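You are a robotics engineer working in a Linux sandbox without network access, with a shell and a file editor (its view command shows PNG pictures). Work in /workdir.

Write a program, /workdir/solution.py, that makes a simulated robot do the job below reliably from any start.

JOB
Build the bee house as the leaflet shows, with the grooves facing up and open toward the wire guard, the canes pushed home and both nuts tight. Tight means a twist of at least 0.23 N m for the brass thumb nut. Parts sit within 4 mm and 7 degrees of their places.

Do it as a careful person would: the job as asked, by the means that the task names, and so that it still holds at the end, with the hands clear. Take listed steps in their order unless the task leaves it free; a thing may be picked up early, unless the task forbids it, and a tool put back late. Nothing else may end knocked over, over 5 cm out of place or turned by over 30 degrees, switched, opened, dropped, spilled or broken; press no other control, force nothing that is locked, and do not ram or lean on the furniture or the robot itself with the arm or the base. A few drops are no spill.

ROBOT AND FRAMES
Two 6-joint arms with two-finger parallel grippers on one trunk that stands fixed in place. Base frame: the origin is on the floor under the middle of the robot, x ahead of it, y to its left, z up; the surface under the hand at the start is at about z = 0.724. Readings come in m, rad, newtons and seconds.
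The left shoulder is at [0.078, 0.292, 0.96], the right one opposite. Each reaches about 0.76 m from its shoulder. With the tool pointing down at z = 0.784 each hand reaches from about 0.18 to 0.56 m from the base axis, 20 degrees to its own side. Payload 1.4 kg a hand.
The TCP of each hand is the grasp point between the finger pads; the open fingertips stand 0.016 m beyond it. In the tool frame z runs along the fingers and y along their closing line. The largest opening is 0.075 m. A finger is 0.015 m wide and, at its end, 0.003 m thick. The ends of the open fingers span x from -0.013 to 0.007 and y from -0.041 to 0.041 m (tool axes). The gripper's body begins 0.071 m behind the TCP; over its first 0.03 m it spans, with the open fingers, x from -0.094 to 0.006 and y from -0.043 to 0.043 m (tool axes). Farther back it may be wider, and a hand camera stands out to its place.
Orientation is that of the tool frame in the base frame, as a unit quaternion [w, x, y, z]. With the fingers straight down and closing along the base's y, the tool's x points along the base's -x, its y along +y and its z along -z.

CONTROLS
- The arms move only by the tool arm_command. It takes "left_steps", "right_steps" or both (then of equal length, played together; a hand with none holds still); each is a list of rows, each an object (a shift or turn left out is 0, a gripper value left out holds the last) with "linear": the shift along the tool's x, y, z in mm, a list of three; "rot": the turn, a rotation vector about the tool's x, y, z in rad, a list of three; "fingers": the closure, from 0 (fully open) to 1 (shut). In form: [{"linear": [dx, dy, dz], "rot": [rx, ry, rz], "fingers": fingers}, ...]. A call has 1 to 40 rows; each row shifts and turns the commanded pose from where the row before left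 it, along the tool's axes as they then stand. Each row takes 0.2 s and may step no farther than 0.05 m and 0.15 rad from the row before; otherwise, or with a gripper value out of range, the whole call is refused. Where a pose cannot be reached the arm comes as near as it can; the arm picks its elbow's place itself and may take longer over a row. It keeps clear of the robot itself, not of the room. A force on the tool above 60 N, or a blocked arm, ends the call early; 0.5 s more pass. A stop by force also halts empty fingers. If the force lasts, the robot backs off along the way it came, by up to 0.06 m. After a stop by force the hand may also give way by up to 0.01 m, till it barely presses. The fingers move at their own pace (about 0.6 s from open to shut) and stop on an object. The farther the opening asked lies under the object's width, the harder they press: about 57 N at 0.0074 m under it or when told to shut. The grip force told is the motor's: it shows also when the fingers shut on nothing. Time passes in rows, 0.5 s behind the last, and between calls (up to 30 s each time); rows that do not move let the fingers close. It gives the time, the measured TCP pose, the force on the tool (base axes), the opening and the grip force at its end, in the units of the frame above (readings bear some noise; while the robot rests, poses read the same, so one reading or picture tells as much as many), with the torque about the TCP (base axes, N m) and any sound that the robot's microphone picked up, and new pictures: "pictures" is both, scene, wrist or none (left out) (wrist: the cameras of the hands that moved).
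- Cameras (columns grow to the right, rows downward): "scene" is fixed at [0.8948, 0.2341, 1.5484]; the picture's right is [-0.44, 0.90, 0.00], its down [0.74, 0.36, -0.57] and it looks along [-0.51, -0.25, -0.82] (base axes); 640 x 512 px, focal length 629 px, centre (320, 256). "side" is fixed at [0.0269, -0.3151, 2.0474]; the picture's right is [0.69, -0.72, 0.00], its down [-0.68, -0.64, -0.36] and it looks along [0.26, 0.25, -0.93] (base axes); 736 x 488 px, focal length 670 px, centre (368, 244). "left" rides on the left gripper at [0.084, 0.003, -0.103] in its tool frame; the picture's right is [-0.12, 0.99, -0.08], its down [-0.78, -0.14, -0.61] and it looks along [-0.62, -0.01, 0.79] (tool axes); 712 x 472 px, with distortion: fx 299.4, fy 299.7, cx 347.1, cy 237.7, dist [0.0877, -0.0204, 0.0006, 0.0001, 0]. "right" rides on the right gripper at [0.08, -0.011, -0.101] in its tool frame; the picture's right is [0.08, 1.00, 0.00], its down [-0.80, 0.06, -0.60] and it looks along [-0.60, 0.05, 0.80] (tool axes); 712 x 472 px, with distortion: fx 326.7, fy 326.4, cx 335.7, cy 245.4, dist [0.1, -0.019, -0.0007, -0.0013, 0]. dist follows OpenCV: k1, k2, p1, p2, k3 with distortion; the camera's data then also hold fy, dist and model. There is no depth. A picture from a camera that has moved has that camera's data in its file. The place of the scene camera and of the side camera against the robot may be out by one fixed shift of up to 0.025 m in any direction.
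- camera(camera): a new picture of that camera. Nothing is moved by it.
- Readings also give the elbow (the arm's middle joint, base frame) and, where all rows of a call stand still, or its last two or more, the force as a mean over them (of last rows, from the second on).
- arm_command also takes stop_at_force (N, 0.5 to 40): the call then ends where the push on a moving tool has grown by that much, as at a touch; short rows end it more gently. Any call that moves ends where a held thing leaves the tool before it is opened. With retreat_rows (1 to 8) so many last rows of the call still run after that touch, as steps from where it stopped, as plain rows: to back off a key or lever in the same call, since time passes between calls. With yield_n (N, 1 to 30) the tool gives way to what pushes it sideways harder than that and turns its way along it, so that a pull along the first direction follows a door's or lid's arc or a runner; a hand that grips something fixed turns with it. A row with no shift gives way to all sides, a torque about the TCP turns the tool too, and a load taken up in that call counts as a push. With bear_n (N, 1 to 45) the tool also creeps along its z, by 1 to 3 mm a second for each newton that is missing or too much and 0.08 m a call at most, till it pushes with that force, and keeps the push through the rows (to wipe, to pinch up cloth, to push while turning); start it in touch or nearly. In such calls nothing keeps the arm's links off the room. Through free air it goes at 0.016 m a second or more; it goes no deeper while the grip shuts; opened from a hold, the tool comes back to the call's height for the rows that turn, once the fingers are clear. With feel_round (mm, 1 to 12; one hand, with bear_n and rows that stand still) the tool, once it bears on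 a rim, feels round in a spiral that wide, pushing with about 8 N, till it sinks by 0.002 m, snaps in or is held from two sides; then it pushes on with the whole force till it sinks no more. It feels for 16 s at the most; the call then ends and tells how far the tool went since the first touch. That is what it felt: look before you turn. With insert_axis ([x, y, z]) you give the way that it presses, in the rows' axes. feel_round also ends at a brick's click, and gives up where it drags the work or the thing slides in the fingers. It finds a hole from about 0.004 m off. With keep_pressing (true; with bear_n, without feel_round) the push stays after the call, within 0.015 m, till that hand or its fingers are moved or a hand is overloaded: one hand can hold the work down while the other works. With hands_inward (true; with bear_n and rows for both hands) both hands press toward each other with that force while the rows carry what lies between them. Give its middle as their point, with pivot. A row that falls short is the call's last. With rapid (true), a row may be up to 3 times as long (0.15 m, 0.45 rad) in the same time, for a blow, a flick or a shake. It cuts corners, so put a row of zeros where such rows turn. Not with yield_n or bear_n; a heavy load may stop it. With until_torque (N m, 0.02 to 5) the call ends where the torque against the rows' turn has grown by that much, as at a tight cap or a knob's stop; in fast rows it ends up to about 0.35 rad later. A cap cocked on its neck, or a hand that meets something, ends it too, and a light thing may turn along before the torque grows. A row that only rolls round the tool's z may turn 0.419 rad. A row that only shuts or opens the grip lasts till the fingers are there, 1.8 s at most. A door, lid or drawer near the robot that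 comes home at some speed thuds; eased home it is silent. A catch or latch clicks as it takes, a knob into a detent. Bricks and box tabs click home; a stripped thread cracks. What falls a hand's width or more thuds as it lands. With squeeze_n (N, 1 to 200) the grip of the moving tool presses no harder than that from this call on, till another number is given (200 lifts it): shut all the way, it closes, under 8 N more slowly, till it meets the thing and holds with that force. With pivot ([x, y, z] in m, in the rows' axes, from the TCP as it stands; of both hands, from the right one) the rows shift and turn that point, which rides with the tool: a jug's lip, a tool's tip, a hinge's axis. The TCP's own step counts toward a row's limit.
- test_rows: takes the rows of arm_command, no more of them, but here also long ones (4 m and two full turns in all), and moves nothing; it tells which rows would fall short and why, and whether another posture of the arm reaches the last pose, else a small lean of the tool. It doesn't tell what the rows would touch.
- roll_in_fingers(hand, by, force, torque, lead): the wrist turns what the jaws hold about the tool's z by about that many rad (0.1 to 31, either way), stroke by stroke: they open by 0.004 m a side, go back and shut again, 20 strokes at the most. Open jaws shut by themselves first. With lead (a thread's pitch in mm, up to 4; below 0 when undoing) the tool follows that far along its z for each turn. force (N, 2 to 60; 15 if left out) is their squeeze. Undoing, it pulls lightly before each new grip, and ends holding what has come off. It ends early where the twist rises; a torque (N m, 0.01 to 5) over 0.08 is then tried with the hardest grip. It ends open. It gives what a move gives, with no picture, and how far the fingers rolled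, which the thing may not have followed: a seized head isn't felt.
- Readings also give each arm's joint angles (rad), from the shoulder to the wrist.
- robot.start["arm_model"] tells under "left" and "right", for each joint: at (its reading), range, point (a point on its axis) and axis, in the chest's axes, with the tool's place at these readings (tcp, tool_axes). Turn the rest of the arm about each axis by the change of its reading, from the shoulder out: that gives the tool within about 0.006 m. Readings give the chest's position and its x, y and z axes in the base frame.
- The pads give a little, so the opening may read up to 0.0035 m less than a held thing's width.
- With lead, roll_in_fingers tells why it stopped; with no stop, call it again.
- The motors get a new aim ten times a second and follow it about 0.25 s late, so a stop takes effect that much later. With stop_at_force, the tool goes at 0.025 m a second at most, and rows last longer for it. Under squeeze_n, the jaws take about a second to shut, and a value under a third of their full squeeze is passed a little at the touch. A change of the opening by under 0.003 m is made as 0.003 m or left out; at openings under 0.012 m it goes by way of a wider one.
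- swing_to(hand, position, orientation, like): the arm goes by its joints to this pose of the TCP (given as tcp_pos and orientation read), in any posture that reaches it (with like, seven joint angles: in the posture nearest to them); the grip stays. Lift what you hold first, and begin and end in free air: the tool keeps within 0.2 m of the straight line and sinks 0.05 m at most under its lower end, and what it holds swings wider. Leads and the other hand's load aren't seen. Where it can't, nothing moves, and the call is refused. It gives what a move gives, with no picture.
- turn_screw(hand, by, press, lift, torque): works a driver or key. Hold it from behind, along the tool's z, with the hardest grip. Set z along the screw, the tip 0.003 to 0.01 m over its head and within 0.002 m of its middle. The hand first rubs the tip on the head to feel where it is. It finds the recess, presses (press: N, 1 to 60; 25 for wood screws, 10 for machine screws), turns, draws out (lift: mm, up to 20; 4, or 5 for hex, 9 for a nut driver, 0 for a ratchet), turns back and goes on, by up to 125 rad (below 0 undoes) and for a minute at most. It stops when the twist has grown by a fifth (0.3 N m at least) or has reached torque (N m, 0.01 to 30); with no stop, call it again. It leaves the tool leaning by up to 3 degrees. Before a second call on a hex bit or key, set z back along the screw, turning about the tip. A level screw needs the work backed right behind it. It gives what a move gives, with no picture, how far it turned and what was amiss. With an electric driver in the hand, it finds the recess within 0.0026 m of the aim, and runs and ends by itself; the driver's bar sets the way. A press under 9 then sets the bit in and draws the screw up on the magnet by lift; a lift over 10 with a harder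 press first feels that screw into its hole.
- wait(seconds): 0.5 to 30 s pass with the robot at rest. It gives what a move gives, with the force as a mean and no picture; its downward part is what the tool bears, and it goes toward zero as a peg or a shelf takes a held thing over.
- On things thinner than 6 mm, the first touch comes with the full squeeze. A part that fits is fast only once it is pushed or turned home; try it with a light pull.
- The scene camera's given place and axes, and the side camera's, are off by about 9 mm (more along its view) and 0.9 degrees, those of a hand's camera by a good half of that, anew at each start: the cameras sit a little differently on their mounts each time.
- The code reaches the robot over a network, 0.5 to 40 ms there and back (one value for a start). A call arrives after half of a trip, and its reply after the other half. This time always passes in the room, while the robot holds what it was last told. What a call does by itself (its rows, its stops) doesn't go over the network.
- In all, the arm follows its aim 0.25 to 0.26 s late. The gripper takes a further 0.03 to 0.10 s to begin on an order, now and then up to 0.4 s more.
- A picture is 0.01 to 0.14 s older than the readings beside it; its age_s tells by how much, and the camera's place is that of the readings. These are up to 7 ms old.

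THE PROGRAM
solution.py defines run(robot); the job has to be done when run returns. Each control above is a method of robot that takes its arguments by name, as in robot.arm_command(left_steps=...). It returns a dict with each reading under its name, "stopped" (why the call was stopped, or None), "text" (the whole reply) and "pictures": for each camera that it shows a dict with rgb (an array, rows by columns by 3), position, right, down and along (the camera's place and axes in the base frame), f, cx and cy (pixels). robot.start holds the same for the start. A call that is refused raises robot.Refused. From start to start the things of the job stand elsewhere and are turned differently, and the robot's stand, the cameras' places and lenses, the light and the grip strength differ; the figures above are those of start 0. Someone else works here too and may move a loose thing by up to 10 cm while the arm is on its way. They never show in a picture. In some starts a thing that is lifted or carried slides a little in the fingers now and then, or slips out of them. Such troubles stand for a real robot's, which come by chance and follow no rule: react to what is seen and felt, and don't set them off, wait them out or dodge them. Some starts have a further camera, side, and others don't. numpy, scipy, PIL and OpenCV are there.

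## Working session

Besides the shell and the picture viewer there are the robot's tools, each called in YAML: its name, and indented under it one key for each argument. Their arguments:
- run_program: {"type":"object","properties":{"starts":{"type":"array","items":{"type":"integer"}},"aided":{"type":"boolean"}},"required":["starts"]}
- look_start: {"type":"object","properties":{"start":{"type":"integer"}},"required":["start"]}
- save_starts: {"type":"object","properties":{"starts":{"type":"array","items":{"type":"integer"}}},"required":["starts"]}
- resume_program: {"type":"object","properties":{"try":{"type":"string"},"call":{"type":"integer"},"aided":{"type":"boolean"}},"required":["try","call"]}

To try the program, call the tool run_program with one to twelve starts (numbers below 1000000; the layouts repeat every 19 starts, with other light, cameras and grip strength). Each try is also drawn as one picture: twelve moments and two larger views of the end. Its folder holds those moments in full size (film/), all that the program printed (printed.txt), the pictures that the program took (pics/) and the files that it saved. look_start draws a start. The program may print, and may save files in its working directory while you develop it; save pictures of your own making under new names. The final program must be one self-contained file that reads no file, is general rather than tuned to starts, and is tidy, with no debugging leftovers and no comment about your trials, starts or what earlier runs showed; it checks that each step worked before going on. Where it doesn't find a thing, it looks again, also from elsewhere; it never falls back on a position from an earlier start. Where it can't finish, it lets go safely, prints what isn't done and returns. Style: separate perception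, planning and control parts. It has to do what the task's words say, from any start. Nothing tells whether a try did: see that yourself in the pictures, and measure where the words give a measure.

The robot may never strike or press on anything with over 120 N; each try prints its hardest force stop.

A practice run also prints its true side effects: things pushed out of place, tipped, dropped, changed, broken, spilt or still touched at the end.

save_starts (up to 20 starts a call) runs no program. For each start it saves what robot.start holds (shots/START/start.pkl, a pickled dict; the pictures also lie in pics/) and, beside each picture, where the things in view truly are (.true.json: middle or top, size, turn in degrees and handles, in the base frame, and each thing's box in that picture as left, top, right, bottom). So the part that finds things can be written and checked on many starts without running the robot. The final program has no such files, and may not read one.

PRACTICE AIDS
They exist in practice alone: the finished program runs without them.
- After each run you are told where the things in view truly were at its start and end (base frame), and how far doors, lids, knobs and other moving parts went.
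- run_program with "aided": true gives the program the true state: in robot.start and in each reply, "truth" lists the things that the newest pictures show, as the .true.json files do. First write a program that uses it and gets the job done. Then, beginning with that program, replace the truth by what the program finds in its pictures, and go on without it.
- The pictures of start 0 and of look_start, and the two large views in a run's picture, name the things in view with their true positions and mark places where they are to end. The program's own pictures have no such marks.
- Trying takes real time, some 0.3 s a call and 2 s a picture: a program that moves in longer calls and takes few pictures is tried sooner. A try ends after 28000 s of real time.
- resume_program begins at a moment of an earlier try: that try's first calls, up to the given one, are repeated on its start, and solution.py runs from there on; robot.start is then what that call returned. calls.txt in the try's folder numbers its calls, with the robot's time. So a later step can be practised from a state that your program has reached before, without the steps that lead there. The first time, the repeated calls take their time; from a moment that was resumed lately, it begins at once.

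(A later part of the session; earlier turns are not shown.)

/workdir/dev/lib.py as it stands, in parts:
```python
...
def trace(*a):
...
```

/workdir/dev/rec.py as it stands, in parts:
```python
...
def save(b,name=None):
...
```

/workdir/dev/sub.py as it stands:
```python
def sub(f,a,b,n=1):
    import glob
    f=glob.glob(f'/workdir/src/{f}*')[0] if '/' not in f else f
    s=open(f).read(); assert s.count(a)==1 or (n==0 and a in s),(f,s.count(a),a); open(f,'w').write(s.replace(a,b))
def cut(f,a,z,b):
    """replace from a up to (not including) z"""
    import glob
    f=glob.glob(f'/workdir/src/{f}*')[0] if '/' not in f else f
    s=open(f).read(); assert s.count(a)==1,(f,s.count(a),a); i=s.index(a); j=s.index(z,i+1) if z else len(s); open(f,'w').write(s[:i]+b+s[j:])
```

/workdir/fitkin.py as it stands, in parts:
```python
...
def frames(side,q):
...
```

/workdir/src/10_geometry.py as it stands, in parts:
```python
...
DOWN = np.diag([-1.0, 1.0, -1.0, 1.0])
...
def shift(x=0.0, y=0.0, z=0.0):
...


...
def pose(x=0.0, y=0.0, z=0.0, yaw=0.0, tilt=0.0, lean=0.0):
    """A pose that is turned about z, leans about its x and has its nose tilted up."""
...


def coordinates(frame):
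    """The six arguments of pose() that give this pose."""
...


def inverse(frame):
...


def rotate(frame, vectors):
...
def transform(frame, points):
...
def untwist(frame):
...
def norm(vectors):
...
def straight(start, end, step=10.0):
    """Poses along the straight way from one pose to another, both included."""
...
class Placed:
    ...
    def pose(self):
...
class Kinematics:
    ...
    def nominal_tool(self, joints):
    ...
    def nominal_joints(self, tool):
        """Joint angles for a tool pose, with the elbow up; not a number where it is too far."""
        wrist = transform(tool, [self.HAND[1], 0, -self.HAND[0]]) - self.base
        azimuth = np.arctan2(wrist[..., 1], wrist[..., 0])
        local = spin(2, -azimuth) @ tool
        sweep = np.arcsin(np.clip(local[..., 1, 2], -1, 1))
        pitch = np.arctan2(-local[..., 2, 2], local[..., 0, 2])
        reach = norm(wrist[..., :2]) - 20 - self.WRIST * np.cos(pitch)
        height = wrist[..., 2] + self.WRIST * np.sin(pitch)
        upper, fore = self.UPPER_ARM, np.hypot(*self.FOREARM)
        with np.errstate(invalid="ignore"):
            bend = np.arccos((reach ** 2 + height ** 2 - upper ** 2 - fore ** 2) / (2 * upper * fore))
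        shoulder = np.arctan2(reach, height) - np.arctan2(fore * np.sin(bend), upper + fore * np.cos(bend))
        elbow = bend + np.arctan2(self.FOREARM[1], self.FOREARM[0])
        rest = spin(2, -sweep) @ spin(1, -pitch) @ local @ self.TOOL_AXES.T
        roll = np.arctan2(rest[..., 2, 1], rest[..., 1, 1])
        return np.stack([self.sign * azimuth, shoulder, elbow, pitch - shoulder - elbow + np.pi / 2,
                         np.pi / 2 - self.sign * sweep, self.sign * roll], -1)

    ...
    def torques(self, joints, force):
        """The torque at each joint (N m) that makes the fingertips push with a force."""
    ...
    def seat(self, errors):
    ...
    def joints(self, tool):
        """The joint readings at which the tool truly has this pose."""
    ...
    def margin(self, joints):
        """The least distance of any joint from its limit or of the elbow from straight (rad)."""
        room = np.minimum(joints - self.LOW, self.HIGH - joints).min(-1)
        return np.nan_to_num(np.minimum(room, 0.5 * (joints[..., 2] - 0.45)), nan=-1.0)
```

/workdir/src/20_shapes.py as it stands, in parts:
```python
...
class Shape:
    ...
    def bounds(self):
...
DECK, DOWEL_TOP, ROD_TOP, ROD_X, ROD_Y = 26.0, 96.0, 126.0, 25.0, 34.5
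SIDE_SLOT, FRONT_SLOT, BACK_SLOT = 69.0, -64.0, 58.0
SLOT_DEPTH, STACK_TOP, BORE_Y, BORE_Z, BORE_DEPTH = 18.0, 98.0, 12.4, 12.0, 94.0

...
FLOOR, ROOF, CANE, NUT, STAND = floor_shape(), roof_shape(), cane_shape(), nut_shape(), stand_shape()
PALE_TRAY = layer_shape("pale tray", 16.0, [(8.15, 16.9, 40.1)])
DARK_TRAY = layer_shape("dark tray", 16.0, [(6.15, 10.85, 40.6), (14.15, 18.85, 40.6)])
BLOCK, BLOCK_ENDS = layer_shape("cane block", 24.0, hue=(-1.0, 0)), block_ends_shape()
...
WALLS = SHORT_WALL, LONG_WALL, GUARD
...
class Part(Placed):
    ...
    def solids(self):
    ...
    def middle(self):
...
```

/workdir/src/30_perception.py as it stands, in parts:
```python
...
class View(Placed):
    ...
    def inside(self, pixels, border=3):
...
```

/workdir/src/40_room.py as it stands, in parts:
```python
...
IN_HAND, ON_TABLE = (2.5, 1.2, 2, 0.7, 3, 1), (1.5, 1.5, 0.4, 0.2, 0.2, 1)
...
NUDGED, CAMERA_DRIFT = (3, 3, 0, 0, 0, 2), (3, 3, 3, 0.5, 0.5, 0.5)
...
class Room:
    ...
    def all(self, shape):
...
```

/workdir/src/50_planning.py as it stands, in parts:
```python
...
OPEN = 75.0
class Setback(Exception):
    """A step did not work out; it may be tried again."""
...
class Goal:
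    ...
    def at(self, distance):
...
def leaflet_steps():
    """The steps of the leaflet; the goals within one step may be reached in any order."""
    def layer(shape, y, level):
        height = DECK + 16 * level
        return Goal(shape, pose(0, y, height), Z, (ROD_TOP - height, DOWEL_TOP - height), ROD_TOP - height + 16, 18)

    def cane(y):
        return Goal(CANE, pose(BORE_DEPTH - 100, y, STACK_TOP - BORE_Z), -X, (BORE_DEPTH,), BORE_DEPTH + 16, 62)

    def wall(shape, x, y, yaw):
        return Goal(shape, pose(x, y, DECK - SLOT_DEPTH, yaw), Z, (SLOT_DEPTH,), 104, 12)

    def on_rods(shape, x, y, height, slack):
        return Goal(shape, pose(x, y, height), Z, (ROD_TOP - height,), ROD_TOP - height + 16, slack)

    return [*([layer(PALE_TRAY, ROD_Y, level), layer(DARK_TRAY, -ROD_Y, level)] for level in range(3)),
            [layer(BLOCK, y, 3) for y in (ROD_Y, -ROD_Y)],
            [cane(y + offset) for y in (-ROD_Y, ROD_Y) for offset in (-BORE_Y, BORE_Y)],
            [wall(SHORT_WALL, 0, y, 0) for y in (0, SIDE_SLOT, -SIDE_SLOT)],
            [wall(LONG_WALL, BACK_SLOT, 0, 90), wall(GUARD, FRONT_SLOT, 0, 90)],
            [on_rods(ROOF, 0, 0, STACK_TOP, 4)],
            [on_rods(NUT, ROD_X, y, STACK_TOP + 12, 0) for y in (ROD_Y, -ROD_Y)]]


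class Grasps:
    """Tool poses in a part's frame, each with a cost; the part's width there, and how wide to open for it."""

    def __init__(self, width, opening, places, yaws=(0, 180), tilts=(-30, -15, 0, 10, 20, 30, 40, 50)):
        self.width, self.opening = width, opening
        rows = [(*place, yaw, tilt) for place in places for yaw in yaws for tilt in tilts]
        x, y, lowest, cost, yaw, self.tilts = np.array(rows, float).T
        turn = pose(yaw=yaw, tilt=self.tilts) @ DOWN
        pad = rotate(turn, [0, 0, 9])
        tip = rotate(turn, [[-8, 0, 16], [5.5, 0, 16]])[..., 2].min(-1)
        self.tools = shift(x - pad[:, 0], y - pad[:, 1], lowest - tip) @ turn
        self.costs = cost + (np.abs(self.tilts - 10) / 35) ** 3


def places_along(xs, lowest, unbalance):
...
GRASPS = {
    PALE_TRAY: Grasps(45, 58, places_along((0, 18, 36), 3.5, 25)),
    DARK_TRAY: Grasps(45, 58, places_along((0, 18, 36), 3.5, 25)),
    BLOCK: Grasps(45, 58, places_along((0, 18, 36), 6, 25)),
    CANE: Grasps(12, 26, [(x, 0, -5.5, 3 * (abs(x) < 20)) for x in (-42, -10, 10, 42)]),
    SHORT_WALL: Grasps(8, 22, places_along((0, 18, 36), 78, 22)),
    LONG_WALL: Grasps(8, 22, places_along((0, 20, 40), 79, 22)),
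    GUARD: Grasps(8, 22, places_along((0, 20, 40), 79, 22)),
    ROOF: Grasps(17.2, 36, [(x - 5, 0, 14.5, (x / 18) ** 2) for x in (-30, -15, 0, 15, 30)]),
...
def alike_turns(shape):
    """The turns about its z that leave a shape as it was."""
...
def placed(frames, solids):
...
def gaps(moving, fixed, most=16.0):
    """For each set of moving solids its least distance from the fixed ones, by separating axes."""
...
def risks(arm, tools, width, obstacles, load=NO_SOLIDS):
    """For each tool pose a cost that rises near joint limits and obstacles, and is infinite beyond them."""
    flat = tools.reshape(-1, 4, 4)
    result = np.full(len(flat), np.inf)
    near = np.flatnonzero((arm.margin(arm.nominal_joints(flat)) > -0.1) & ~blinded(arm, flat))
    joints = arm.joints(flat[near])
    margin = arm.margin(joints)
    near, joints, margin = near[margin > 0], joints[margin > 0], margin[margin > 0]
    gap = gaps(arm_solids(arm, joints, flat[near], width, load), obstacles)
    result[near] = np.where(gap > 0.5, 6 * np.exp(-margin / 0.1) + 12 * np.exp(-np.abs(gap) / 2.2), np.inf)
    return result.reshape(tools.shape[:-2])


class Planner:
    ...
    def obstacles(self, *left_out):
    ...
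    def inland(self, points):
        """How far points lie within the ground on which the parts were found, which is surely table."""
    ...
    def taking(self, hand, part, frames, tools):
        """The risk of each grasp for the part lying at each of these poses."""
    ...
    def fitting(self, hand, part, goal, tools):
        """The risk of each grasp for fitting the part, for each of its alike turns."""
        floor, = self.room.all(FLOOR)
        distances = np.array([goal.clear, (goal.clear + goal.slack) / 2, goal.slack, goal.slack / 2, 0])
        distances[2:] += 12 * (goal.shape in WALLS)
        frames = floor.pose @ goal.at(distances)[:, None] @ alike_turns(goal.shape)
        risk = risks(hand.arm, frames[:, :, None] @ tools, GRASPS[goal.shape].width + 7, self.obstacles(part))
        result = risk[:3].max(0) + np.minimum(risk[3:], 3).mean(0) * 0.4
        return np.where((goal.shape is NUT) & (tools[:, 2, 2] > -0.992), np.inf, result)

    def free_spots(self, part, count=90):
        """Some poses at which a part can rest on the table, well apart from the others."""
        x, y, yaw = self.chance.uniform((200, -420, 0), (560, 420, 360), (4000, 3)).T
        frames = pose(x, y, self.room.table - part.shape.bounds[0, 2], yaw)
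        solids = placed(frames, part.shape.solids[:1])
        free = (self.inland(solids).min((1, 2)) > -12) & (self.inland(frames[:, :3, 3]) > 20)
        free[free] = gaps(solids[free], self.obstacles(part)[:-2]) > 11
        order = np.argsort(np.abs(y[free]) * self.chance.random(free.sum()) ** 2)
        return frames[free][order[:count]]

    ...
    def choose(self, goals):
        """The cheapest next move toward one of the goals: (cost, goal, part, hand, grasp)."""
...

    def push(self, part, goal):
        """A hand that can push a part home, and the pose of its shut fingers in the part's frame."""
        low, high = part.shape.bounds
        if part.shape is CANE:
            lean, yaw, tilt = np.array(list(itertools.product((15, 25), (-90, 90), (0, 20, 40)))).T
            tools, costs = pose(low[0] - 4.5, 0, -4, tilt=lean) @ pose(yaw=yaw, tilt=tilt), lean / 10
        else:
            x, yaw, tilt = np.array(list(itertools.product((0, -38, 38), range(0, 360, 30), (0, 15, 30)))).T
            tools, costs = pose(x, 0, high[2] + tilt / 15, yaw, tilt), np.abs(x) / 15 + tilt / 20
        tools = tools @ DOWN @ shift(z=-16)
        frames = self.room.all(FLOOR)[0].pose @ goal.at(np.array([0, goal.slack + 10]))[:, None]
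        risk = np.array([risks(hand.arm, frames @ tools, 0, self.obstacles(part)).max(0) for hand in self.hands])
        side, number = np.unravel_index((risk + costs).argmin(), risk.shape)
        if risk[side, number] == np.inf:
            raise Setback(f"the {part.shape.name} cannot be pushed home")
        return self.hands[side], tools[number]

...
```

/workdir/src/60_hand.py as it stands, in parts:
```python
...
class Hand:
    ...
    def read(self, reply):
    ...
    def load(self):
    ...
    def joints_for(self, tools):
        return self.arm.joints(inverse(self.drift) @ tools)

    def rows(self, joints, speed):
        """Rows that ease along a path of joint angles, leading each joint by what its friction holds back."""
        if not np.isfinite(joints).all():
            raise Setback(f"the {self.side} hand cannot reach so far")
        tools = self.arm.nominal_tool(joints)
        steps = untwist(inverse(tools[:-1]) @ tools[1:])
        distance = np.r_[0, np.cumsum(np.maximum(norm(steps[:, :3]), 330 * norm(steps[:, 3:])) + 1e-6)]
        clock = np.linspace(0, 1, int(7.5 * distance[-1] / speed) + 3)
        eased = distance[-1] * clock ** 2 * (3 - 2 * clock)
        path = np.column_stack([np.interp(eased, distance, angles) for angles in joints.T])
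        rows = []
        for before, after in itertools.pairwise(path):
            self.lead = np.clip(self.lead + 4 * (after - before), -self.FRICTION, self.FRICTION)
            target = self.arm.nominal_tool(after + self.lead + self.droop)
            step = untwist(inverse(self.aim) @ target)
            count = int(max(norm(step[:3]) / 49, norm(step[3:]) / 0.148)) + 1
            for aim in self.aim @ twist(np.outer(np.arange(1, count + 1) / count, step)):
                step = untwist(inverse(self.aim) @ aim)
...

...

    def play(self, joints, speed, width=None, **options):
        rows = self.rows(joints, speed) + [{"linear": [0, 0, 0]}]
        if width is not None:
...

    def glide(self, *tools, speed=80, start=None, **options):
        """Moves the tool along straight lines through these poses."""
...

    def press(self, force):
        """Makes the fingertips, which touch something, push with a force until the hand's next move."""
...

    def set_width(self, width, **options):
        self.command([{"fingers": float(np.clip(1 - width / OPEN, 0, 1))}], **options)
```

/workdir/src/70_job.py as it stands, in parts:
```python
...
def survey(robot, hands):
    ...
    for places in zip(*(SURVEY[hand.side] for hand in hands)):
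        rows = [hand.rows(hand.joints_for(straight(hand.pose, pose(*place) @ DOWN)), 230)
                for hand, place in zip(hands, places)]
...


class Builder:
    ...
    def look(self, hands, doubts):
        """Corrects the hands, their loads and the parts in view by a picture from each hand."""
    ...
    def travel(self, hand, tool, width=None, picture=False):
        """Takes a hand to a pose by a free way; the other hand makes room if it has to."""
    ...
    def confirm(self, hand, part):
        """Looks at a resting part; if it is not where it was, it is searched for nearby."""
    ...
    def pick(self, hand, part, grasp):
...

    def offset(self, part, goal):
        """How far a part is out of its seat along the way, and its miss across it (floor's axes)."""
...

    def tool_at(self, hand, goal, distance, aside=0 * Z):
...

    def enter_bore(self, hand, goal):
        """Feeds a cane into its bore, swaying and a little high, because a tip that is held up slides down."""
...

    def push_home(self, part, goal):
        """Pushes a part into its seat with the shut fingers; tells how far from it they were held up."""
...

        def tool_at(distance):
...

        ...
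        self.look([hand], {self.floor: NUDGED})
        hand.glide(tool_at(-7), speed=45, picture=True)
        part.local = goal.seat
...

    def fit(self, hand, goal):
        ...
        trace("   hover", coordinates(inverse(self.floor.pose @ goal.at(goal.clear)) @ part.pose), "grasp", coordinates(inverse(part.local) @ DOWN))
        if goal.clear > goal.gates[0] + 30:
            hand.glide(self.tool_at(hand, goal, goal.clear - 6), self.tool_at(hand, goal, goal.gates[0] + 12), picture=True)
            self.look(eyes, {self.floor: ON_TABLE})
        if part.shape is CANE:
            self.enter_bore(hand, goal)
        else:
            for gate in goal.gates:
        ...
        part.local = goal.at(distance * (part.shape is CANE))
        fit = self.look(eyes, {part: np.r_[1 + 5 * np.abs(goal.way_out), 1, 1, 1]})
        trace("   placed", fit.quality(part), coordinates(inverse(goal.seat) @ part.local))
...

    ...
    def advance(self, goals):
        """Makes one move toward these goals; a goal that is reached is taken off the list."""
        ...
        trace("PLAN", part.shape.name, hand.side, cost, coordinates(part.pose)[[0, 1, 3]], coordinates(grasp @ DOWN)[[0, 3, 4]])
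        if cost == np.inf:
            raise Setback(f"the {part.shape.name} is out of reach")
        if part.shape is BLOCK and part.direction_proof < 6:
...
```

```bash
cd /workdir; ./tr | cut -c1-110 | grep -v -e 'at grip' | tail -n +20
```

```text
22    sway 0 -13.17 [0.00 -1.8 -1.1]
23    release 21.00 32.36 [0.00 0.53 -0.98] [-2.7 0.50 1.0]
25     look l [1.1 1.8 -0.34] *cane:0.75/49 flor:0.88/334 wird:0.73/172 cack:0.85/124 roof:0.84/249
25    placed 0.75 [-37.1 -0.32 -0.36 0.29 0.01 -0.14]
27     look r [1.2 0.08 2.1] *flor:0.86/258 cack:0.83/91 cack:0.74/112 cane:0.55/47 cane:0.54/24
28     look r [-0.21 1.7 1.6] *flor:0.88/295 cack:0.81/113 cack:0.65/53 daay:0.34/12 daay:0.55/11
29    pushed [3.3 0.51 -1.7]
29 PLAN short wall right 1.15 [497.8 -166.1 166.3] [3.1 180.0 20.0]
30     look r [0.16 1.8 -0.93] *shll:0.68/79 wird:0.81/118 shll:0.76/85 loll:0.84/81 flor:0.75/63
32    width 7.10
34     look r [0.78 0.13 -0.24] *shll:0.80/72 *flor:0.69/57 roof:0.83/298 loll:0.76/127 wird:0.79/132
34    hover [0.36 0.68 -0.28 -0.27 -0.43 -0.28] grasp [-2.8 -0.69 94.3 0.46 19.9 0.13]
35     look r [-0.28 1.1 0.35] *shll:0.82/71 *flor:0.73/81 cack:0.81/130 loll:0.78/144 cack:0.83/131
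36    stab 0 -0.12 [2.0 -0.30 0.00] [0.40 0.30 3.6]
37    wiggle -0.07 [5.0 1.3 0.00] [0.60 -0.30 1.0]
38     look r [0.56 -0.43 0.63] *shll:0.72/71 *flor:0.70/73 cack:0.81/131 loll:0.71/144 cack:0.81/120
38    seen -0.19 [6.8 -0.16 -0.19 -0.02 1.2 0.03]
40    stab 1 0.37 [-2.9 0.58 0.00] [-1.3 -1.6 5.4]
41    wiggle 1.13 [0.53 1.8 0.00] [0.40 0.50 2.7]
42     look r [0.43 -0.25 0.54] *shll:0.83/70 *flor:0.75/93 cack:0.80/126 loll:0.75/143 cack:0.82/127
42    seen 1.68 [-2.0 2.0 1.7 0.19 -0.39 0.36]
44    stab 2 -7.08 [-2.1 -2.2 0.00] [-0.40 0.70 0.40]
45    release 11.50 8.68 [-3.0 -0.92 0.00] [-1.0 -0.90 -0.40]
47     look r [-0.48 1.8 -0.14] *shll:0.73/73 cack:0.82/148 loll:0.75/146 cack:0.85/132 roof:0.81/251
47    placed 0.73 [-0.23 0.06 3.9 -0.22 0.20 -0.00]
48     look r [-1.2 1.5 0.39] *flor:0.83/200 cack:0.84/129 loll:0.75/149 cack:0.88/133 roof:0.81/294
49     look r [-1.9 1.7 0.88] *flor:0.82/196 cack:0.81/125 loll:0.73/149 cack:0.88/133 shll:0.67/57
50    pushed [-0.73 2.3 2.6]
50 PLAN short wall right 1.54 [470.6 -274.1 166.1] [3.1 180.0 20.0]
51     look r [0.24 2.0 -1.5] *shll:0.83/81 wird:0.73/120 shll:0.82/109 loll:0.78/94 wack:0.54/39
53    width 7.10
55     look r [1.0 0.25 -0.53] *shll:0.74/73 *flor:0.70/57 roof:0.81/335 cack:0.84/104 cack:0.84/108
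55    hover [-2.4 -0.36 -0.99 -0.63 -0.51 -0.38] grasp [-3.1 -0.79 92.9 0.18 20.0 0.16]
56     look r [0.25 -0.48 -0.03] *shll:0.81/75 *flor:0.63/49 cack:0.81/128 cack:0.87/127 roof:0.79/271
57    stab 0 0.87 [-0.34 -0.89 0.00] [1.0 0.60 4.3]
58    wiggle 0.82 [3.6 0.45 0.00] [0.20 -0.20 0.80]
59     look r [0.64 -0.98 -0.03] *shll:0.73/79 *flor:0.53/47 cack:0.80/124 cack:0.84/120 shll:0.69/83
59    seen 1.71 [5.7 0.57 1.7 0.05 1.8 0.34]
61    stab 1 -6.26 [-3.3 0.48 0.00] [0.20 -0.10 -0.10]
62    release 11.50 9.03 [-1.2 -1.3 0.00] [-0.80 -0.20 -0.60]
64     look r [-0.18 0.20 -0.50] *shll:0.74/73 cack:0.84/138 cack:0.85/133 roof:0.81/297 shll:0.77/67
64    placed 0.74 [-0.37 0.02 3.8 0.03 -0.12 0.09]
65     look r [-0.05 -0.47 -0.29] *flor:0.64/56 cack:0.83/135 cack:0.87/134 roof:0.81/284 shll:0.76/75
66     look r [-0.05 -0.55 0.59] *flor:0.65/60 cack:0.83/125 cack:0.86/122 shll:0.70/99 shll:0.63/69
67    pushed [0.25 1.6 2.3]
67 PLAN short wall right 1.73 [483.7 -219.5 166.7] [4.5 180.0 30.0]
68     look r [0.67 2.2 -0.52] *shll:0.64/73 wird:0.70/141 loll:0.84/93 wack:0.59/65 shll:0.70/29
70    width 7.00
72     look r [2.6 -0.15 0.10] *shll:0.76/64 *flor:0.64/47 roof:0.80/309 cack:0.76/72 cack:0.84/60
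72    hover [-0.11 0.54 0.06 -0.92 -0.17 0.14] grasp [-4.0 -0.80 93.4 0.13 30.2 -0.11]
73     look r [1.7 0.06 0.28] *shll:0.75/66 *flor:0.68/59 cack:0.85/139 roof:0.80/301 shll:0.53/77
74    stab 0 -5.11 [-0.23 -1.5 0.00] [-0.90 -1.1 0.00]
75    release 11.50 10.28 [-1.2 -0.50 0.00] [0.60 -1.3 -0.20]
77     look r [0.76 1.4 0.06] *shll:0.68/63 roof:0.78/337 cack:0.83/119 cack:0.81/96 shll:0.69/57
77    placed 0.68 [-0.16 -0.00 4.2 0.11 0.11 0.05]
79     look l [0.86 2.5 -0.82] *flor:0.74/65 roof:0.87/291 cack:0.88/123 shll:0.67/98 cack:0.88/128
80     look l [0.99 1.8 0.02] *flor:0.72/69 cack:0.85/117 roof:0.88/287 shll:0.65/105 cack:0.90/127
81    pushed [0.50 -0.98 2.2]
81 PLAN wire guard right 0.83 [476.9 -247.0 166.5] [3.1 180.0 20.0]
82     look r [0.24 0.37 -0.91] *wird:0.57/77 loll:0.81/101 wack:0.60/52 flor:0.68/36 shll:0.65/19
84    width 7.00
87     look r [2.2 -0.08 -0.08] *wird:0.62/66 *flor:0.63/29 roof:0.75/276 cack:0.90/118 shll:0.69/79
87    hover [-1.6 -2.2 0.67 -0.37 -0.51 -0.94] grasp [-2.9 -0.63 94.3 0.20 20.5 0.76]
88     look r [0.94 -0.44 -0.56] *wird:0.64/59 *flor:0.45/31 cack:0.87/110 shll:0.61/88 cack:0.90/110
89    stab 0 0.33 [0.91 1.9 0.00] [0.10 -0.70 2.7]
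90    wiggle 0.73 [1.3 3.3 0.00] [0.90 1.4 1.4]
91     look r [0.70 0.07 -0.85] *wird:0.67/57 *flor:0.66/58 cack:0.87/102 shll:0.64/84 cack:0.90/101
91    seen 1.57 [2.4 0.99 1.6 -0.09 -0.32 1.1]
93    stab 1 -0.25 [1.00 -0.57 0.00] [-1.2 -0.80 3.2]
94    wiggle -0.65 [0.20 1.7 0.00] [0.30 0.90 2.4]
95     look r [1.0 0.15 -0.85] *wird:0.67/56 *flor:0.70/58 cack:0.87/104 shll:0.63/83 cack:0.89/99
95    seen -2.12 [0.76 -0.69 -2.1 -0.10 0.13 -0.01]
97    stab 2 -2.26 [1.4 -3.2 0.00] [0.50 -0.80 4.0]
98    wiggle -2.48 [0.51 -0.74 0.00] [0.80 -0.70 1.6]
99     look r [1.3 0.10 -1.3] *wird:0.69/57 *flor:0.66/64 cack:0.87/106 shll:0.67/81 shll:0.76/38
99    seen -2.45 [-0.85 -0.30 -2.5 0.06 0.63 0.22]
101    stab 3 -2.17 [0.85 -2.5 0.00] [-2.7 -2.9 2.5]
102    wiggle -2.40 [0.34 2.0 0.00] [-0.20 -0.90 1.7]
103     look r [1.2 -0.23 -1.3] *wird:0.65/58 *flor:0.63/60 cack:0.85/102 shll:0.69/82 cack:0.90/99
103    seen -3.83 [0.33 -0.75 -3.8 -0.05 -0.38 -0.24]
104    release 11.50 13.40 [1.3 1.2 0.00] [-0.20 0.00 1.8]
106     look r [1.7 0.12 -1.7] *wird:0.76/77 shll:0.70/88 cack:0.88/117 cack:0.90/88 flor:0.61/67
106    placed 0.76 [-0.22 -0.48 11.2 0.32 0.23 -0.44]
107     look r [2.0 -0.37 -1.4] *flor:0.72/77 cack:0.84/135 shll:0.76/90 cack:0.92/104 roof:0.77/240
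108     look r [2.2 -1.3 -0.35] *flor:0.70/79 cack:0.83/128 shll:0.72/89 cack:0.93/99 wird:0.45/43
109    pushed [4.2 -0.59 7.5]
109 PLAN long wall right 1.87 [490.2 -192.0 166.5] [5.8 180.0 40.0]
110     look r [1.0 1.2 0.60] *loll:0.75/74 shll:0.79/36 wack:0.62/70 cack:0.00/9
112    width 7.10
114     look r [2.7 0.24 -0.83] *loll:0.81/58 *flor:0.57/32 roof:0.81/232 cack:0.87/94 shll:0.81/58
114    hover [-1.7 0.04 -4.6 -0.51 -0.61 0.53] grasp [-6.1 -0.54 92.9 0.30 39.9 -0.31]
115     look r [1.6 1.4 -1.2] *loll:0.78/58 *flor:0.61/63 shll:0.83/53 roof:0.73/262 cack:0.84/104
116    stab 0 -2.29 [1.9 0.49 0.00] [-0.90 -0.50 1.8]
117    wiggle -2.38 [0.59 2.9 0.00] [1.7 -0.60 0.30]
118     look r [1.3 1.4 -1.1] *loll:0.80/58 *flor:0.64/60 shll:0.72/53 cack:0.82/99 roof:0.78/250
118    seen -2.38 [2.7 -0.61 -2.4 -0.15 0.50 0.23]
120    stab 1 -1.97 [-0.96 -2.4 0.00] [0.80 0.30 2.7]
121    wiggle -2.57 [0.33 1.9 0.00] [1.3 -0.40 1.1]
122     look r [1.2 1.1 -1.1] *loll:0.80/59 *flor:0.62/60 shll:0.80/56 roof:0.76/248 cack:0.86/91
122    seen -2.47 [2.1 -0.24 -2.5 0.15 0.78 -0.07]
124    stab 2 -2.79 [0.45 -1.9 0.00] [2.1 0.10 0.30]
125    wiggle -7.28 [0.70 -3.0 0.00] [4.4 1.6 -0.50]
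126    release 11.50 10.58 [0.10 -1.9 0.00] [-1.1 -1.0 -0.60]
128     look r [1.4 1.7 -1.4] *loll:0.57/72 roof:0.79/265 cack:0.82/115 cack:0.86/117 shll:0.69/63
128    placed 0.57 [-0.29 -0.06 5.5 0.00 0.19 -0.06]
130     look l [2.3 2.2 -0.85] *flor:0.64/60 cack:0.91/128 loll:0.75/44 shll:0.68/63 cack:0.87/100
131     look l [2.8 2.6 -0.28] *flor:0.63/61 cack:0.88/120 shll:0.62/45 loll:0.18/52 shll:0.71/62
132    pushed [3.0 0.06 2.5]
132 PLAN roof left 13.62 [569.5 140.1 77.7] [-15.5 180.0 30.0]
133     look l [-3.7 0.10 -1.3] *roof:0.76/159 flor:0.32/109 wird:0.31/52 shll:0.78/42 loll:0.67/41
135    width 17.60
135 Traceback (most recent call last):
  File "solution.py", line 1540, in play
    rows = self.rows(joints, speed) + [{"linear": [0, 0, 0]}]
           ~~~~~~~~~^^^^^^^^^^^^^^^
  File "solution.py", line 1512, in rows
    raise Setback(f"the {self.side} hand cannot reach so far")
<run_path>.Setback: the left hand cannot reach so far
```

```bash
cd /workdir; for d in runs/013_start*; do echo $d $(stat -c %y $d/k0000_left.jpg | cut -c12-19) $(stat -c %y $d/rec.pkl | cut -c12-19) $(cat $d/printed.txt | tail -1); done; ./ov 028 0.66 o0035_r:250:150:1200:944 o0088_r:250:150:1200:944 o0106_r:250:150:1200:944
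```

```text
runs/013_start0 07:18:32 07:18:56 real 24
runs/013_start1 07:18:07 07:18:33 real 26
runs/013_start2 07:18:48 07:19:13 real 24
runs/013_start3 07:18:28 07:18:54 real 26
runs/013_start4 07:18:53 07:19:17 real 24
runs/013_start5 07:18:25 07:18:51 real 26
runs/013_start6 07:18:31 07:18:54 real 24
runs/013_start7 07:18:04 07:18:27 real 23
runs/013_start8 07:18:05 07:18:29 real 25
runs/013_start9 07:18:05 07:18:28 real 23
```

View /workdir/tmp/a.png

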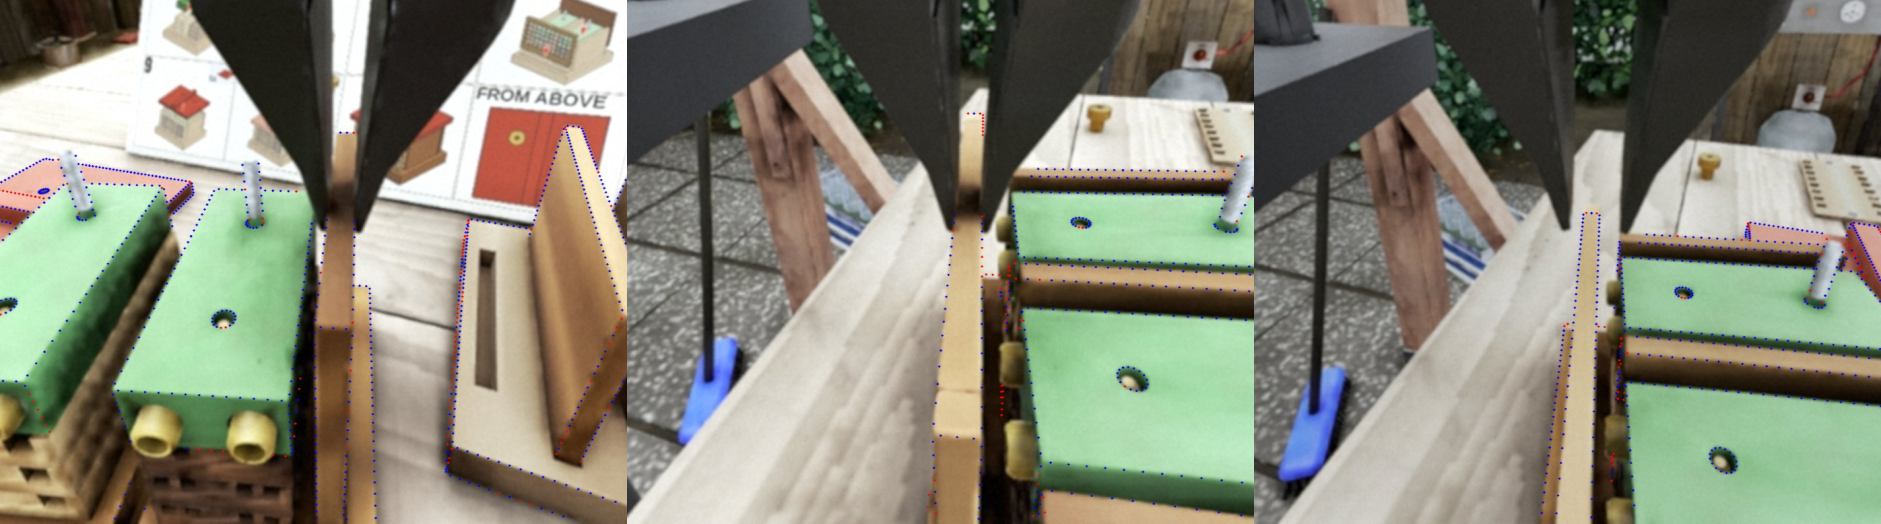

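```bash
cd /workdir; ls runs/028_start1/film; python3 - <<'E'
import cv2,glob,numpy as np
f=cv2.imread(sorted(glob.glob('runs/028_start1/film/*'))[-1]);print(f.shape)
a=cv2.resize(f[170:330,200:400],None,fx=3,fy=3,interpolation=cv2.INTER_CUBIC)
b=cv2.imread('runs/028_start1/o0133_l.jpg');b=cv2.resize(b,None,fx=480/944,fy=480/944,interpolation=cv2.INTER_AREA)
cv2.imwrite('tmp/a.png',np.hstack([a,b]))
E
```

```text
00_484s.png
01_510s.png
02_538s.png
03_568s.png
04_600s.png
05_633s.png
06_633s.png
07_667s.png
08_704s.png
09_746s.png
10_787s.png
11_802s.png
(400, 640, 3)
```

View /workdir/tmp/a.png

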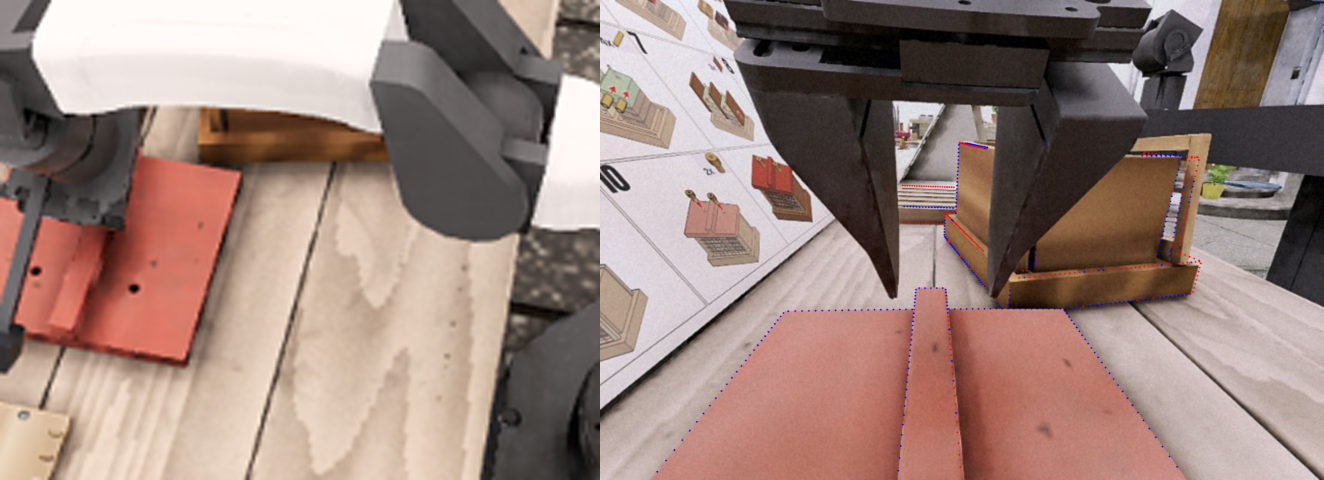

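```bash
cd /workdir; export OMP_NUM_THREADS=1 OPENBLAS_NUM_THREADS=1; python3 - <<'E'
exec(open('dev/sub.py').read())
sub('20','''SLOT_DEPTH, STACK_TOP, BORE_Y, BORE_Z, BORE_DEPTH = 18.0, 98.0, 12.4''','''SLOT_DEPTH, STACK_TOP, WALL_TOP, BORE_Y, BORE_Z, BORE_DEPTH = 14.0, 98.0, 102.0, 12.4''')
sub('50','(SLOT_DEPTH,), 104, 12)','(SLOT_DEPTH,), 104, 7)')
sub('50','on_rods(ROOF, 0, 0, STACK_TOP, 4)','on_rods(ROOF, 0, 0, WALL_TOP, 4)')
sub('50','on_rods(NUT, ROD_X, y, STACK_TOP + 12, 0)','on_rods(NUT, ROD_X, y, WALL_TOP + 12, 0)')
sub('50','''
        distances[2:] += 12 * (goal.shape in WALLS)''','')
sub('50','''tools, GRASPS[goal.shape].width + 7, self.obstacles(part))
        result = risk[:3].max(0) + np.minimum(risk[3:], 3).mean(0) * 0.4''','''tools, width, self.obstacles(part))
        result = (risk[:3].max(0) + np.minimum(risk[3:], 3).mean(0) * 0.4)''')
sub('50','''        frames = floor.pose @ goal.at(distances)[:, None] @ alike_turns(goal.shape)
''','''        frames = floor.pose @ goal.at(distances)[:, None] @ alike_turns(goal.shape)
        width = GRASPS[goal.shape].width + (0 if goal.shape in WALLS else 7)
''')
sub('50','result = (risk[:3].max(0) + np.minimum(risk[3:], 3).mean(0) * 0.4)','result = np.maximum(risk[:2].max(0), (risk[0] + risk[2]) * 0.7) + np.minimum(risk[3:], 3).mean(0) * 0.4')
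sub('50','LONG_WALL: Grasps(8, 22, places_along((0, 20, 40), 79, 22))','LONG_WALL: Grasps(8, 22, places_along((0, 20, 40), 81, 22))')
sub('50','GUARD: Grasps(8, 22, places_along((0, 20, 40), 79, 22))','GUARD: Grasps(8, 22, places_along((0, 20, 40), 78, 22))')
sub('50','''(self.inland(frames[:, :3, 3]) > 20)
''','''(self.inland(frames[:, :3, 3]) > 20) & (part.shape not in WALLS)
''')
sub('50','''class Grasps:''','''def cane_entry(goal, search):
    """Poses that feed a cane into its bore: swaying, and a little high, because a tip that is held up slides down."""
    depths = np.arange(-3, 14.1, 0.5)
    aside = np.interp(depths, (5, 14), (1, 0)) * (search[0] + 2.5 * np.sin(depths * np.pi))
    rise = np.interp(depths, (4, 10), (1, 0)) * (search[1] + 2.5)
    return shift(0, aside, rise) @ goal.at(goal.gates[0] - depths)


def wall_entry(goal, search, end):
    """Poses that sway one corner of a wall into its slot, slide it to the slot's end and let the rest follow."""
    half, count, keys = goal.shape.bounds[1, 0], np.arange(39), (0, 20, 26, 35, 38)
    depth, along, slope, aside = (np.interp(count, keys, values) for values in (
        (-3, 8, 7, 7, 7), (-12, -12, 7, 5, 0), (1, 1, 1, 0, 0), (1, 1, 0.3, 0.5, 0)))
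    corner = pose(end * (half + along), aside * (search[0] + 5 * np.sin(count * np.pi / 2)), tilt=-end * slope * 380 / half)
    return goal.at(goal.gates[0] - depth) @ corner @ shift(-end * half)


class Grasps:''')
cut('60','    def rows(self','        rows = []','''    def paced(self, joints, speed):
        """A path of joint angles cut into the steps of single rows, with a gentle start and end."""
        tools = self.arm.nominal_tool(joints)
        steps = untwist(inverse(tools[:-1]) @ tools[1:])
        distance = np.r_[0, np.cumsum(np.maximum(norm(steps[:, :3]), 330 * norm(steps[:, 3:])) + 1e-6)]
        clock = np.linspace(0, 1, int(7.5 * distance[-1] / speed) + 3)
        eased = distance[-1] * clock ** 2 * (3 - 2 * clock)
        return np.column_stack([np.interp(eased, distance, angles) for angles in joints.T])

    def rows(self, path):
        """Rows along a path of joint angles, leading each joint by what its friction holds back."""
''')
sub('60','''        return self.arm.joints(inverse(self.drift) @ tools)
''','''        joints = self.arm.joints(inverse(self.drift) @ tools)
        if not np.isfinite(joints).all():
            raise Setback(f"the {self.side} hand cannot reach so far")
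        return joints
''')
sub('60','''    def play(self, joints, speed, width=None, **options):
        rows = self.rows(joints, speed) +''','''    def play(self, joints, speed=None, width=None, **options):
        """Moves along a path of joint angles; without a speed, each of its steps takes one row."""
        rows = self.rows(self.paced(joints, speed) if speed else joints) +''')
sub('70','hand.rows(hand.joints_for(straight(hand.pose, pose(*place) @ DOWN)), 230)','hand.rows(hand.paced(hand.joints_for(straight(hand.pose, pose(*place) @ DOWN)), 230))')
cut('70','    def enter_bore','    def push_home','''    def feed_in(self, hand, goal):
        """Feeds a cane into its bore or a wall into its slot, until it is seen to be inside."""
        part = hand.held
        for attempt in range(8):
            search = 0.7 * attempt ** 0.6 * np.array([np.cos(2.4 * attempt), np.sin(2.4 * attempt)])
            way = cane_entry(goal, search) if part.shape is CANE else wall_entry(goal, search, -np.sign(part.local[0, 0]))
            before = shift(*9 * goal.way_out) @ way[0]
            if attempt or part.shape in WALLS:
                hand.glide(self.floor.pose @ before @ inverse(part.local), picture=True)
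                self.look([hand], {self.floor: NUDGED})
            tools = self.floor.pose @ way @ inverse(part.local)
            hand.glide(tools[0])
            hand.play(hand.joints_for(tools), picture=True)
            self.look([hand], {self.floor: NUDGED})
            ends = np.outer([-1, 1], X * part.shape.bounds[1, 0])
            lag = (transform(inverse(self.floor.pose) @ part.pose, ends) - transform(way[-1], ends)) @ goal.way_out
            trace("   fed", attempt, lag, self.offset(part, goal)[1], hand.force)
            if lag.max() < (6 if part.shape is CANE else 3.5):
                return
            hand.glide(shift(*rotate(self.floor.pose, 10 * goal.way_out)) @ hand.pose)
        raise Setback(f"the {part.shape.name} does not go in")

''')
sub('70','''        if goal.clear > goal.gates[0] + 30:
            hand.glide(self.tool_at(hand, goal, goal.clear - 6), self.tool_at(hand, goal, goal.gates[0] + 12), picture=True)
            self.look(eyes, {self.floor: ON_TABLE})
        if part.shape is CANE:
            self.enter_bore(hand, goal)
''','''        if part.shape in (CANE, *WALLS):
            self.feed_in(hand, goal)
''')
sub('70','np.r_[1 + 5 * np.abs(goal.way_out), 1, 1, 1]','np.r_[1 + 5 * np.abs(goal.way_out), 1, 3, 1]')
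E
cat > dev/e6.py <<'E'
def main(robot):
    b=load('/workdir/runs/028_start1/state29.pkl',robot)
    b.steps=leaflet_steps()
    for goals in b.steps[5:7]:
        for k in range(6):
            if not goals: break
            save(b)
            b.advance(goals)
    save(b)
E
./mk e6
```

```text
1929 solution.py
```

resume_program:
  try: "028_start1"
  call: 202

```text
start 1: the program ran to its end; ended at 734 s after 58 calls; force stops 0; side effects: none; picture: runs/029_start1/film.png
truly, at the start (base frame, m): bee house floor middle [0.513, -0.057, 0.777], turned -103.0 degrees; pale nest tray middle [0.431, 0.32, 0.722], turned -122.0 degrees; pale nest tray middle [0.394, 0.234, 0.722], turned 86.0 degrees; pale nest tray middle [0.297, -0.239, 0.722], turned 82.0 degrees; dark nest tray middle [0.291, -0.161, 0.722], turned 73.0 degrees; dark nest tray middle [0.265, -0.349, 0.722], turned 132.0 degrees; dark nest tray middle [0.367, 0.158, 0.722], turned 89.0 degrees; cane block middle [0.329, 0.079, 0.726], turned -79.0 degrees; cane block middle [0.337, -0.04, 0.726], turned -131.0 degrees; bamboo cane middle [0.634, 0.36, 0.726], turned -104.0 degrees; bamboo cane middle [0.629, 0.33, 0.726], turned -104.0 degrees; bamboo cane middle [0.618, 0.298, 0.726], turned -104.0 degrees; bamboo cane middle [0.611, 0.267, 0.726], turned -104.0 degrees; short wall middle [0.498, -0.172, 0.765], turned -14.0 degrees; long wall middle [0.491, -0.199, 0.765], turned -14.0 degrees; short wall middle [0.484, -0.226, 0.765], turned -14.0 degrees
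truly, at the end (base frame, m): bee house floor middle [0.428, -0.026, 0.777], turned -91.0 degrees; pale nest tray middle [0.432, 0.007, 0.748], turned -91.0 degrees; pale nest tray middle [0.431, 0.007, 0.764], turned -91.0 degrees; pale nest tray middle [0.431, 0.007, 0.78], turned -91.0 degrees; dark nest tray middle [0.431, -0.061, 0.748], turned -91.0 degrees; dark nest tray middle [0.431, -0.061, 0.78], turned -90.0 degrees; dark nest tray middle [0.431, -0.061, 0.764], turned -91.0 degrees; cane block middle [0.432, 0.008, 0.8], turned -90.0 degrees; cane block middle [0.43, -0.061, 0.8], turned -89.0 degrees; bamboo cane middle [0.426, 0.021, 0.799], turned -90.0 degrees; bamboo cane middle [0.424, -0.073, 0.799], turned -89.0 degrees; bamboo cane middle [0.422, -0.049, 0.799], turned -88.0 degrees; bamboo cane middle [0.426, -0.004, 0.799], turned -90.0 degrees; short wall middle [0.43, -0.095, 0.771], turned -1.0 degrees; long wall middle [0.489, -0.027, 0.771], turned 89.0 degrees; short wall middle [0.432, 0.043, 0.771], turned 0.0 degrees
real 329 in calls 321 calls 59
```

```bash
cd /workdir; ./tr | cut -c1-110 | grep -v -e 'at grip' -e look -e width
```

```text
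0 PLAN short wall right 2.47 [497.8 -166.1 166.3] [3.1 180.0 20.0]
5    hover [-0.54 0.77 -0.45 -0.34 -0.43 -0.17] grasp [-2.2 -0.69 93.5 0.35 20.0 0.09]
8    fed 0 [-0.99 -0.85] [-1.4 -0.82 0.00] [0.30 1.2 0.20]
9    release 6.50 5.64 [-1.6 -0.44 0.00] [2.9 0.60 0.40]
11    placed 0.75 [-0.40 0.07 0.16 -0.33 0.07 -0.08]
11 PLAN short wall right 3.12 [471.0 -274.0 166.2] [3.1 180.0 20.0]
16    hover [0.25 0.73 0.39 -0.96 0.26 -0.54] grasp [-1.5 -0.69 94.4 0.36 19.9 0.37]
19    fed 0 [0.60 1.7] [-2.4 -0.32 0.00] [1.0 0.90 -1.4]
20    release 6.50 6.02 [-1.4 -1.6 0.00] [-0.90 0.80 -0.40]
22    placed 0.74 [-0.03 0.13 0.21 -0.10 0.23 0.06]
22 PLAN short wall right 3.37 [484.1 -220.0 166.7] [4.5 180.0 30.0]
27    hover [0.55 1.4 -1.2 -0.27 0.28 0.01] grasp [-4.6 -0.82 96.1 0.12 29.7 -0.07]
30    fed 0 [-1.6 -2.9] [-1.0 -0.43 0.00] [1.6 2.1 -1.1]
31    release 6.50 5.47 [-1.4 -0.51 0.00] [1.7 0.90 -0.60]
33    placed 0.68 [0.26 0.01 0.86 0.22 0.30 0.09]
33 PLAN wire guard right 1.25 [477.2 -247.1 166.6] [3.1 180.0 20.0]
38    hover [-4.8 -1.0 1.6 -0.45 -0.92 0.20] grasp [-0.73 -0.64 92.5 0.22 20.3 -0.12]
41    fed 0 [-0.23 -2.0] [0.25 -5.3 0.00] [0.80 1.5 0.30]
42    release 6.50 6.78 [-0.56 -4.2 0.00] [-0.10 0.00 -0.10]
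44    placed 0.64 [-0.15 -0.01 5.0 0.05 -0.14 -0.03]
47    pushed [1.0 -0.26 -1.4]
47 PLAN long wall right 5.75 [490.0 -191.9 166.5] [24.5 180.0 30.0]
52    hover [1.4 -0.46 -4.4 -0.54 -0.23 0.37] grasp [-24.5 -0.74 96.9 0.43 30.0 0.34]
55    fed 0 [-2.0 -3.7] [0.10 -2.5 0.00] [2.4 0.80 -1.3]
56    release 6.50 4.53 [-0.06 -2.7 0.00] [-0.50 -0.60 -2.0]
58    placed 0.60 [-0.15 -0.12 0.17 -0.06 0.08 0.47]
```

```bash
cd /workdir; export OMP_NUM_THREADS=1 OPENBLAS_NUM_THREADS=1; python3 - <<'E'
exec(open('dev/sub.py').read())
sub('10','''        with np.errstate(invalid="ignore"):
            bend = np.arccos((reach ** 2 + height ** 2 - upper ** 2 - fore ** 2) / (2 * upper * fore))''','''        bend = np.arccos(np.clip((reach ** 2 + height ** 2 - upper ** 2 - fore ** 2) / (2 * upper * fore), -1, 0.999))''')
sub('10','''with the elbow up; not a number where it is too far."""''','''with the elbow up; the arm is stretched where it is too far."""''')
sub('10','''np.nan_to_num(np.minimum(room, 0.5 * (joints[..., 2] - 0.45)), nan=-1.0)''','''np.minimum(room, 0.5 * (joints[..., 2] - 0.45))''')
sub('50','arm.nominal_joints(flat)) > -0.1)','arm.nominal_joints(flat)) > -0.08)')
cut('60','        joints = self.arm.joints(inverse(self.drift) @ tools)','\n    def paced','''        return self.arm.joints(inverse(self.drift) @ tools)
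''')
sub('50','low[0] - 4.5, 0, -4','low[0] - 1, 0, -4')
sub('70','tool_at(-7), speed=45','tool_at(-10), speed=45')
cut('60','    def press(self','    def set_width','''    def press(self, force, *tools):
        """Makes the fingertips, which touch something, push with a force, also on their way through these poses."""
        way = [self.joints, *(joints for pair in itertools.pairwise([self.pose, *tools])
                              for joints in self.joints_for(straight(*pair)))]
        self.play(np.array(way[:1] + [joints + self.arm.torques(joints, force) / self.STIFFNESS for joints in way]), 60)

''')
sub('50','''    def push(self, part, goal):''','''    def slide(self, part):
        """How to slide a flat part to where it is easier to take: (cost, hand, pose of the shut fingers, shift)."""
        grasps, obstacles = GRASPS[part.shape], self.obstacles(part)
        moves = self.chance.uniform((-140, -120), (80, 120), (200, 2))
        ways = shift(*np.linspace(0, moves, 8).T) @ part.pose
        gap = gaps(placed(ways.reshape(-1, 4, 4), part.shape.solids), obstacles[:-2]).reshape(ways.shape[:2])
        free = (gap.min(1) > min(gap[0, 0] - 1, 6)) & (self.inland(ways[:, -1, :3, 3]) > 35)
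        moves, ends = shift(*moves[free][:60].T), ways[free][:60, -1]
        there = np.min([self.taking(hand, part, ends, grasps.tools) + grasps.costs for hand in self.hands], (0, 2))
        yaw, tilt = np.array(list(itertools.product(range(0, 360, 20), (0, 15, 30, 45)))).T
        tools = pose(*part.middle[:2], part.solids[..., 2].max() + tilt / 15, yaw, tilt) @ DOWN @ shift(z=-16)
        costs = np.array([risks(hand.arm, shift(z=np.array([[0], [30]])) @ tools, 0, obstacles).max(0) + tilt / 30
                          + risks(hand.arm, moves[:, None] @ tools, 0, obstacles) for hand in self.hands])
        costs += (there + norm(moves[:, :3, 3]) / 60)[:, None]
        if costs.min(initial=np.inf) == np.inf:
            return np.inf, None, None, None
        side, move, number = np.unravel_index(costs.argmin(), costs.shape)
        return costs.min(), self.hands[side], inverse(part.pose) @ tools[number], moves[move]

    def push(self, part, goal):''')
sub('70','''    def offset(self''','''    def slide(self, hand, part, touch, move):
        """Slides a flat part over the table with the fingertips."""
        self.travel(hand, shift(z=30) @ part.pose @ touch, 0, picture=True)
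        self.confirm(hand, part)
        hand.glide(part.pose @ touch)
        hand.press(-6 * Z, move @ part.pose @ touch)
        part.pose = shift(*transform(hand.pose - part.pose @ touch, 16 * Z)[:2]) @ part.pose
        trace("   slid", hand.force, coordinates(part.pose))
        hand.glide(shift(z=40) @ hand.pose)
        hand.set_width(OPEN, picture=True)
        self.look([hand], {part: (8, 8, 0, 0, 0, 10)})
        trace("   slid", coordinates(part.pose))

    def offset(self''')
sub('70','''        if cost == np.inf:
''','''        risk = self.planner.taking(hand, part, part.pose, grasp[None])[0] if cost < np.inf else cost
        if risk > 7 and part.shape in (PALE_TRAY, DARK_TRAY, BLOCK, ROOF):
            effort, slider, touch, move = self.planner.slide(part)
            if effort < risk:
                trace("slide", risk, effort, slider.side, move[:2, 3], coordinates(part.pose @ touch @ DOWN))
                self.slide(slider, part, touch, move)
                return
        if cost == np.inf:
''')
E
cat > dev/e6.py <<'E'
def main(robot):
    b=load('/workdir/runs/029_start1/state58.pkl',robot)
    for goals in b.steps[7:8]:
        for k in range(6):
            if not goals: break
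            save(b)
            b.advance(goals)
    save(b);self=b
    cost, goal, part, hand, grasp = self.planner.choose(b.steps[8])
    trace("PLAN", part.shape.name, hand.side, cost, coordinates(part.pose)[[0, 1, 3]], coordinates(grasp @ DOWN)[[0, 3, 4]],goal.seat[1,3])
    self.pick(hand,part,grasp)
    risk = self.planner.fitting(hand, part, goal, inverse(part.local)[None]);trace(risk)
    part.local = part.local @ inverse(alike_turns(part.shape)[risk.argmin()])
    self.travel(hand, self.tool_at(hand, goal, goal.clear), picture=True)
    self.look([hand], {self.floor: NUDGED})
    trace("   hover", coordinates(inverse(self.floor.pose @ goal.at(goal.clear)) @ part.pose), "grasp", coordinates(inverse(part.local) @ DOWN))
    b.goal=goal;save(b)
E
./mk e6
```

```text
1974 solution.py
```

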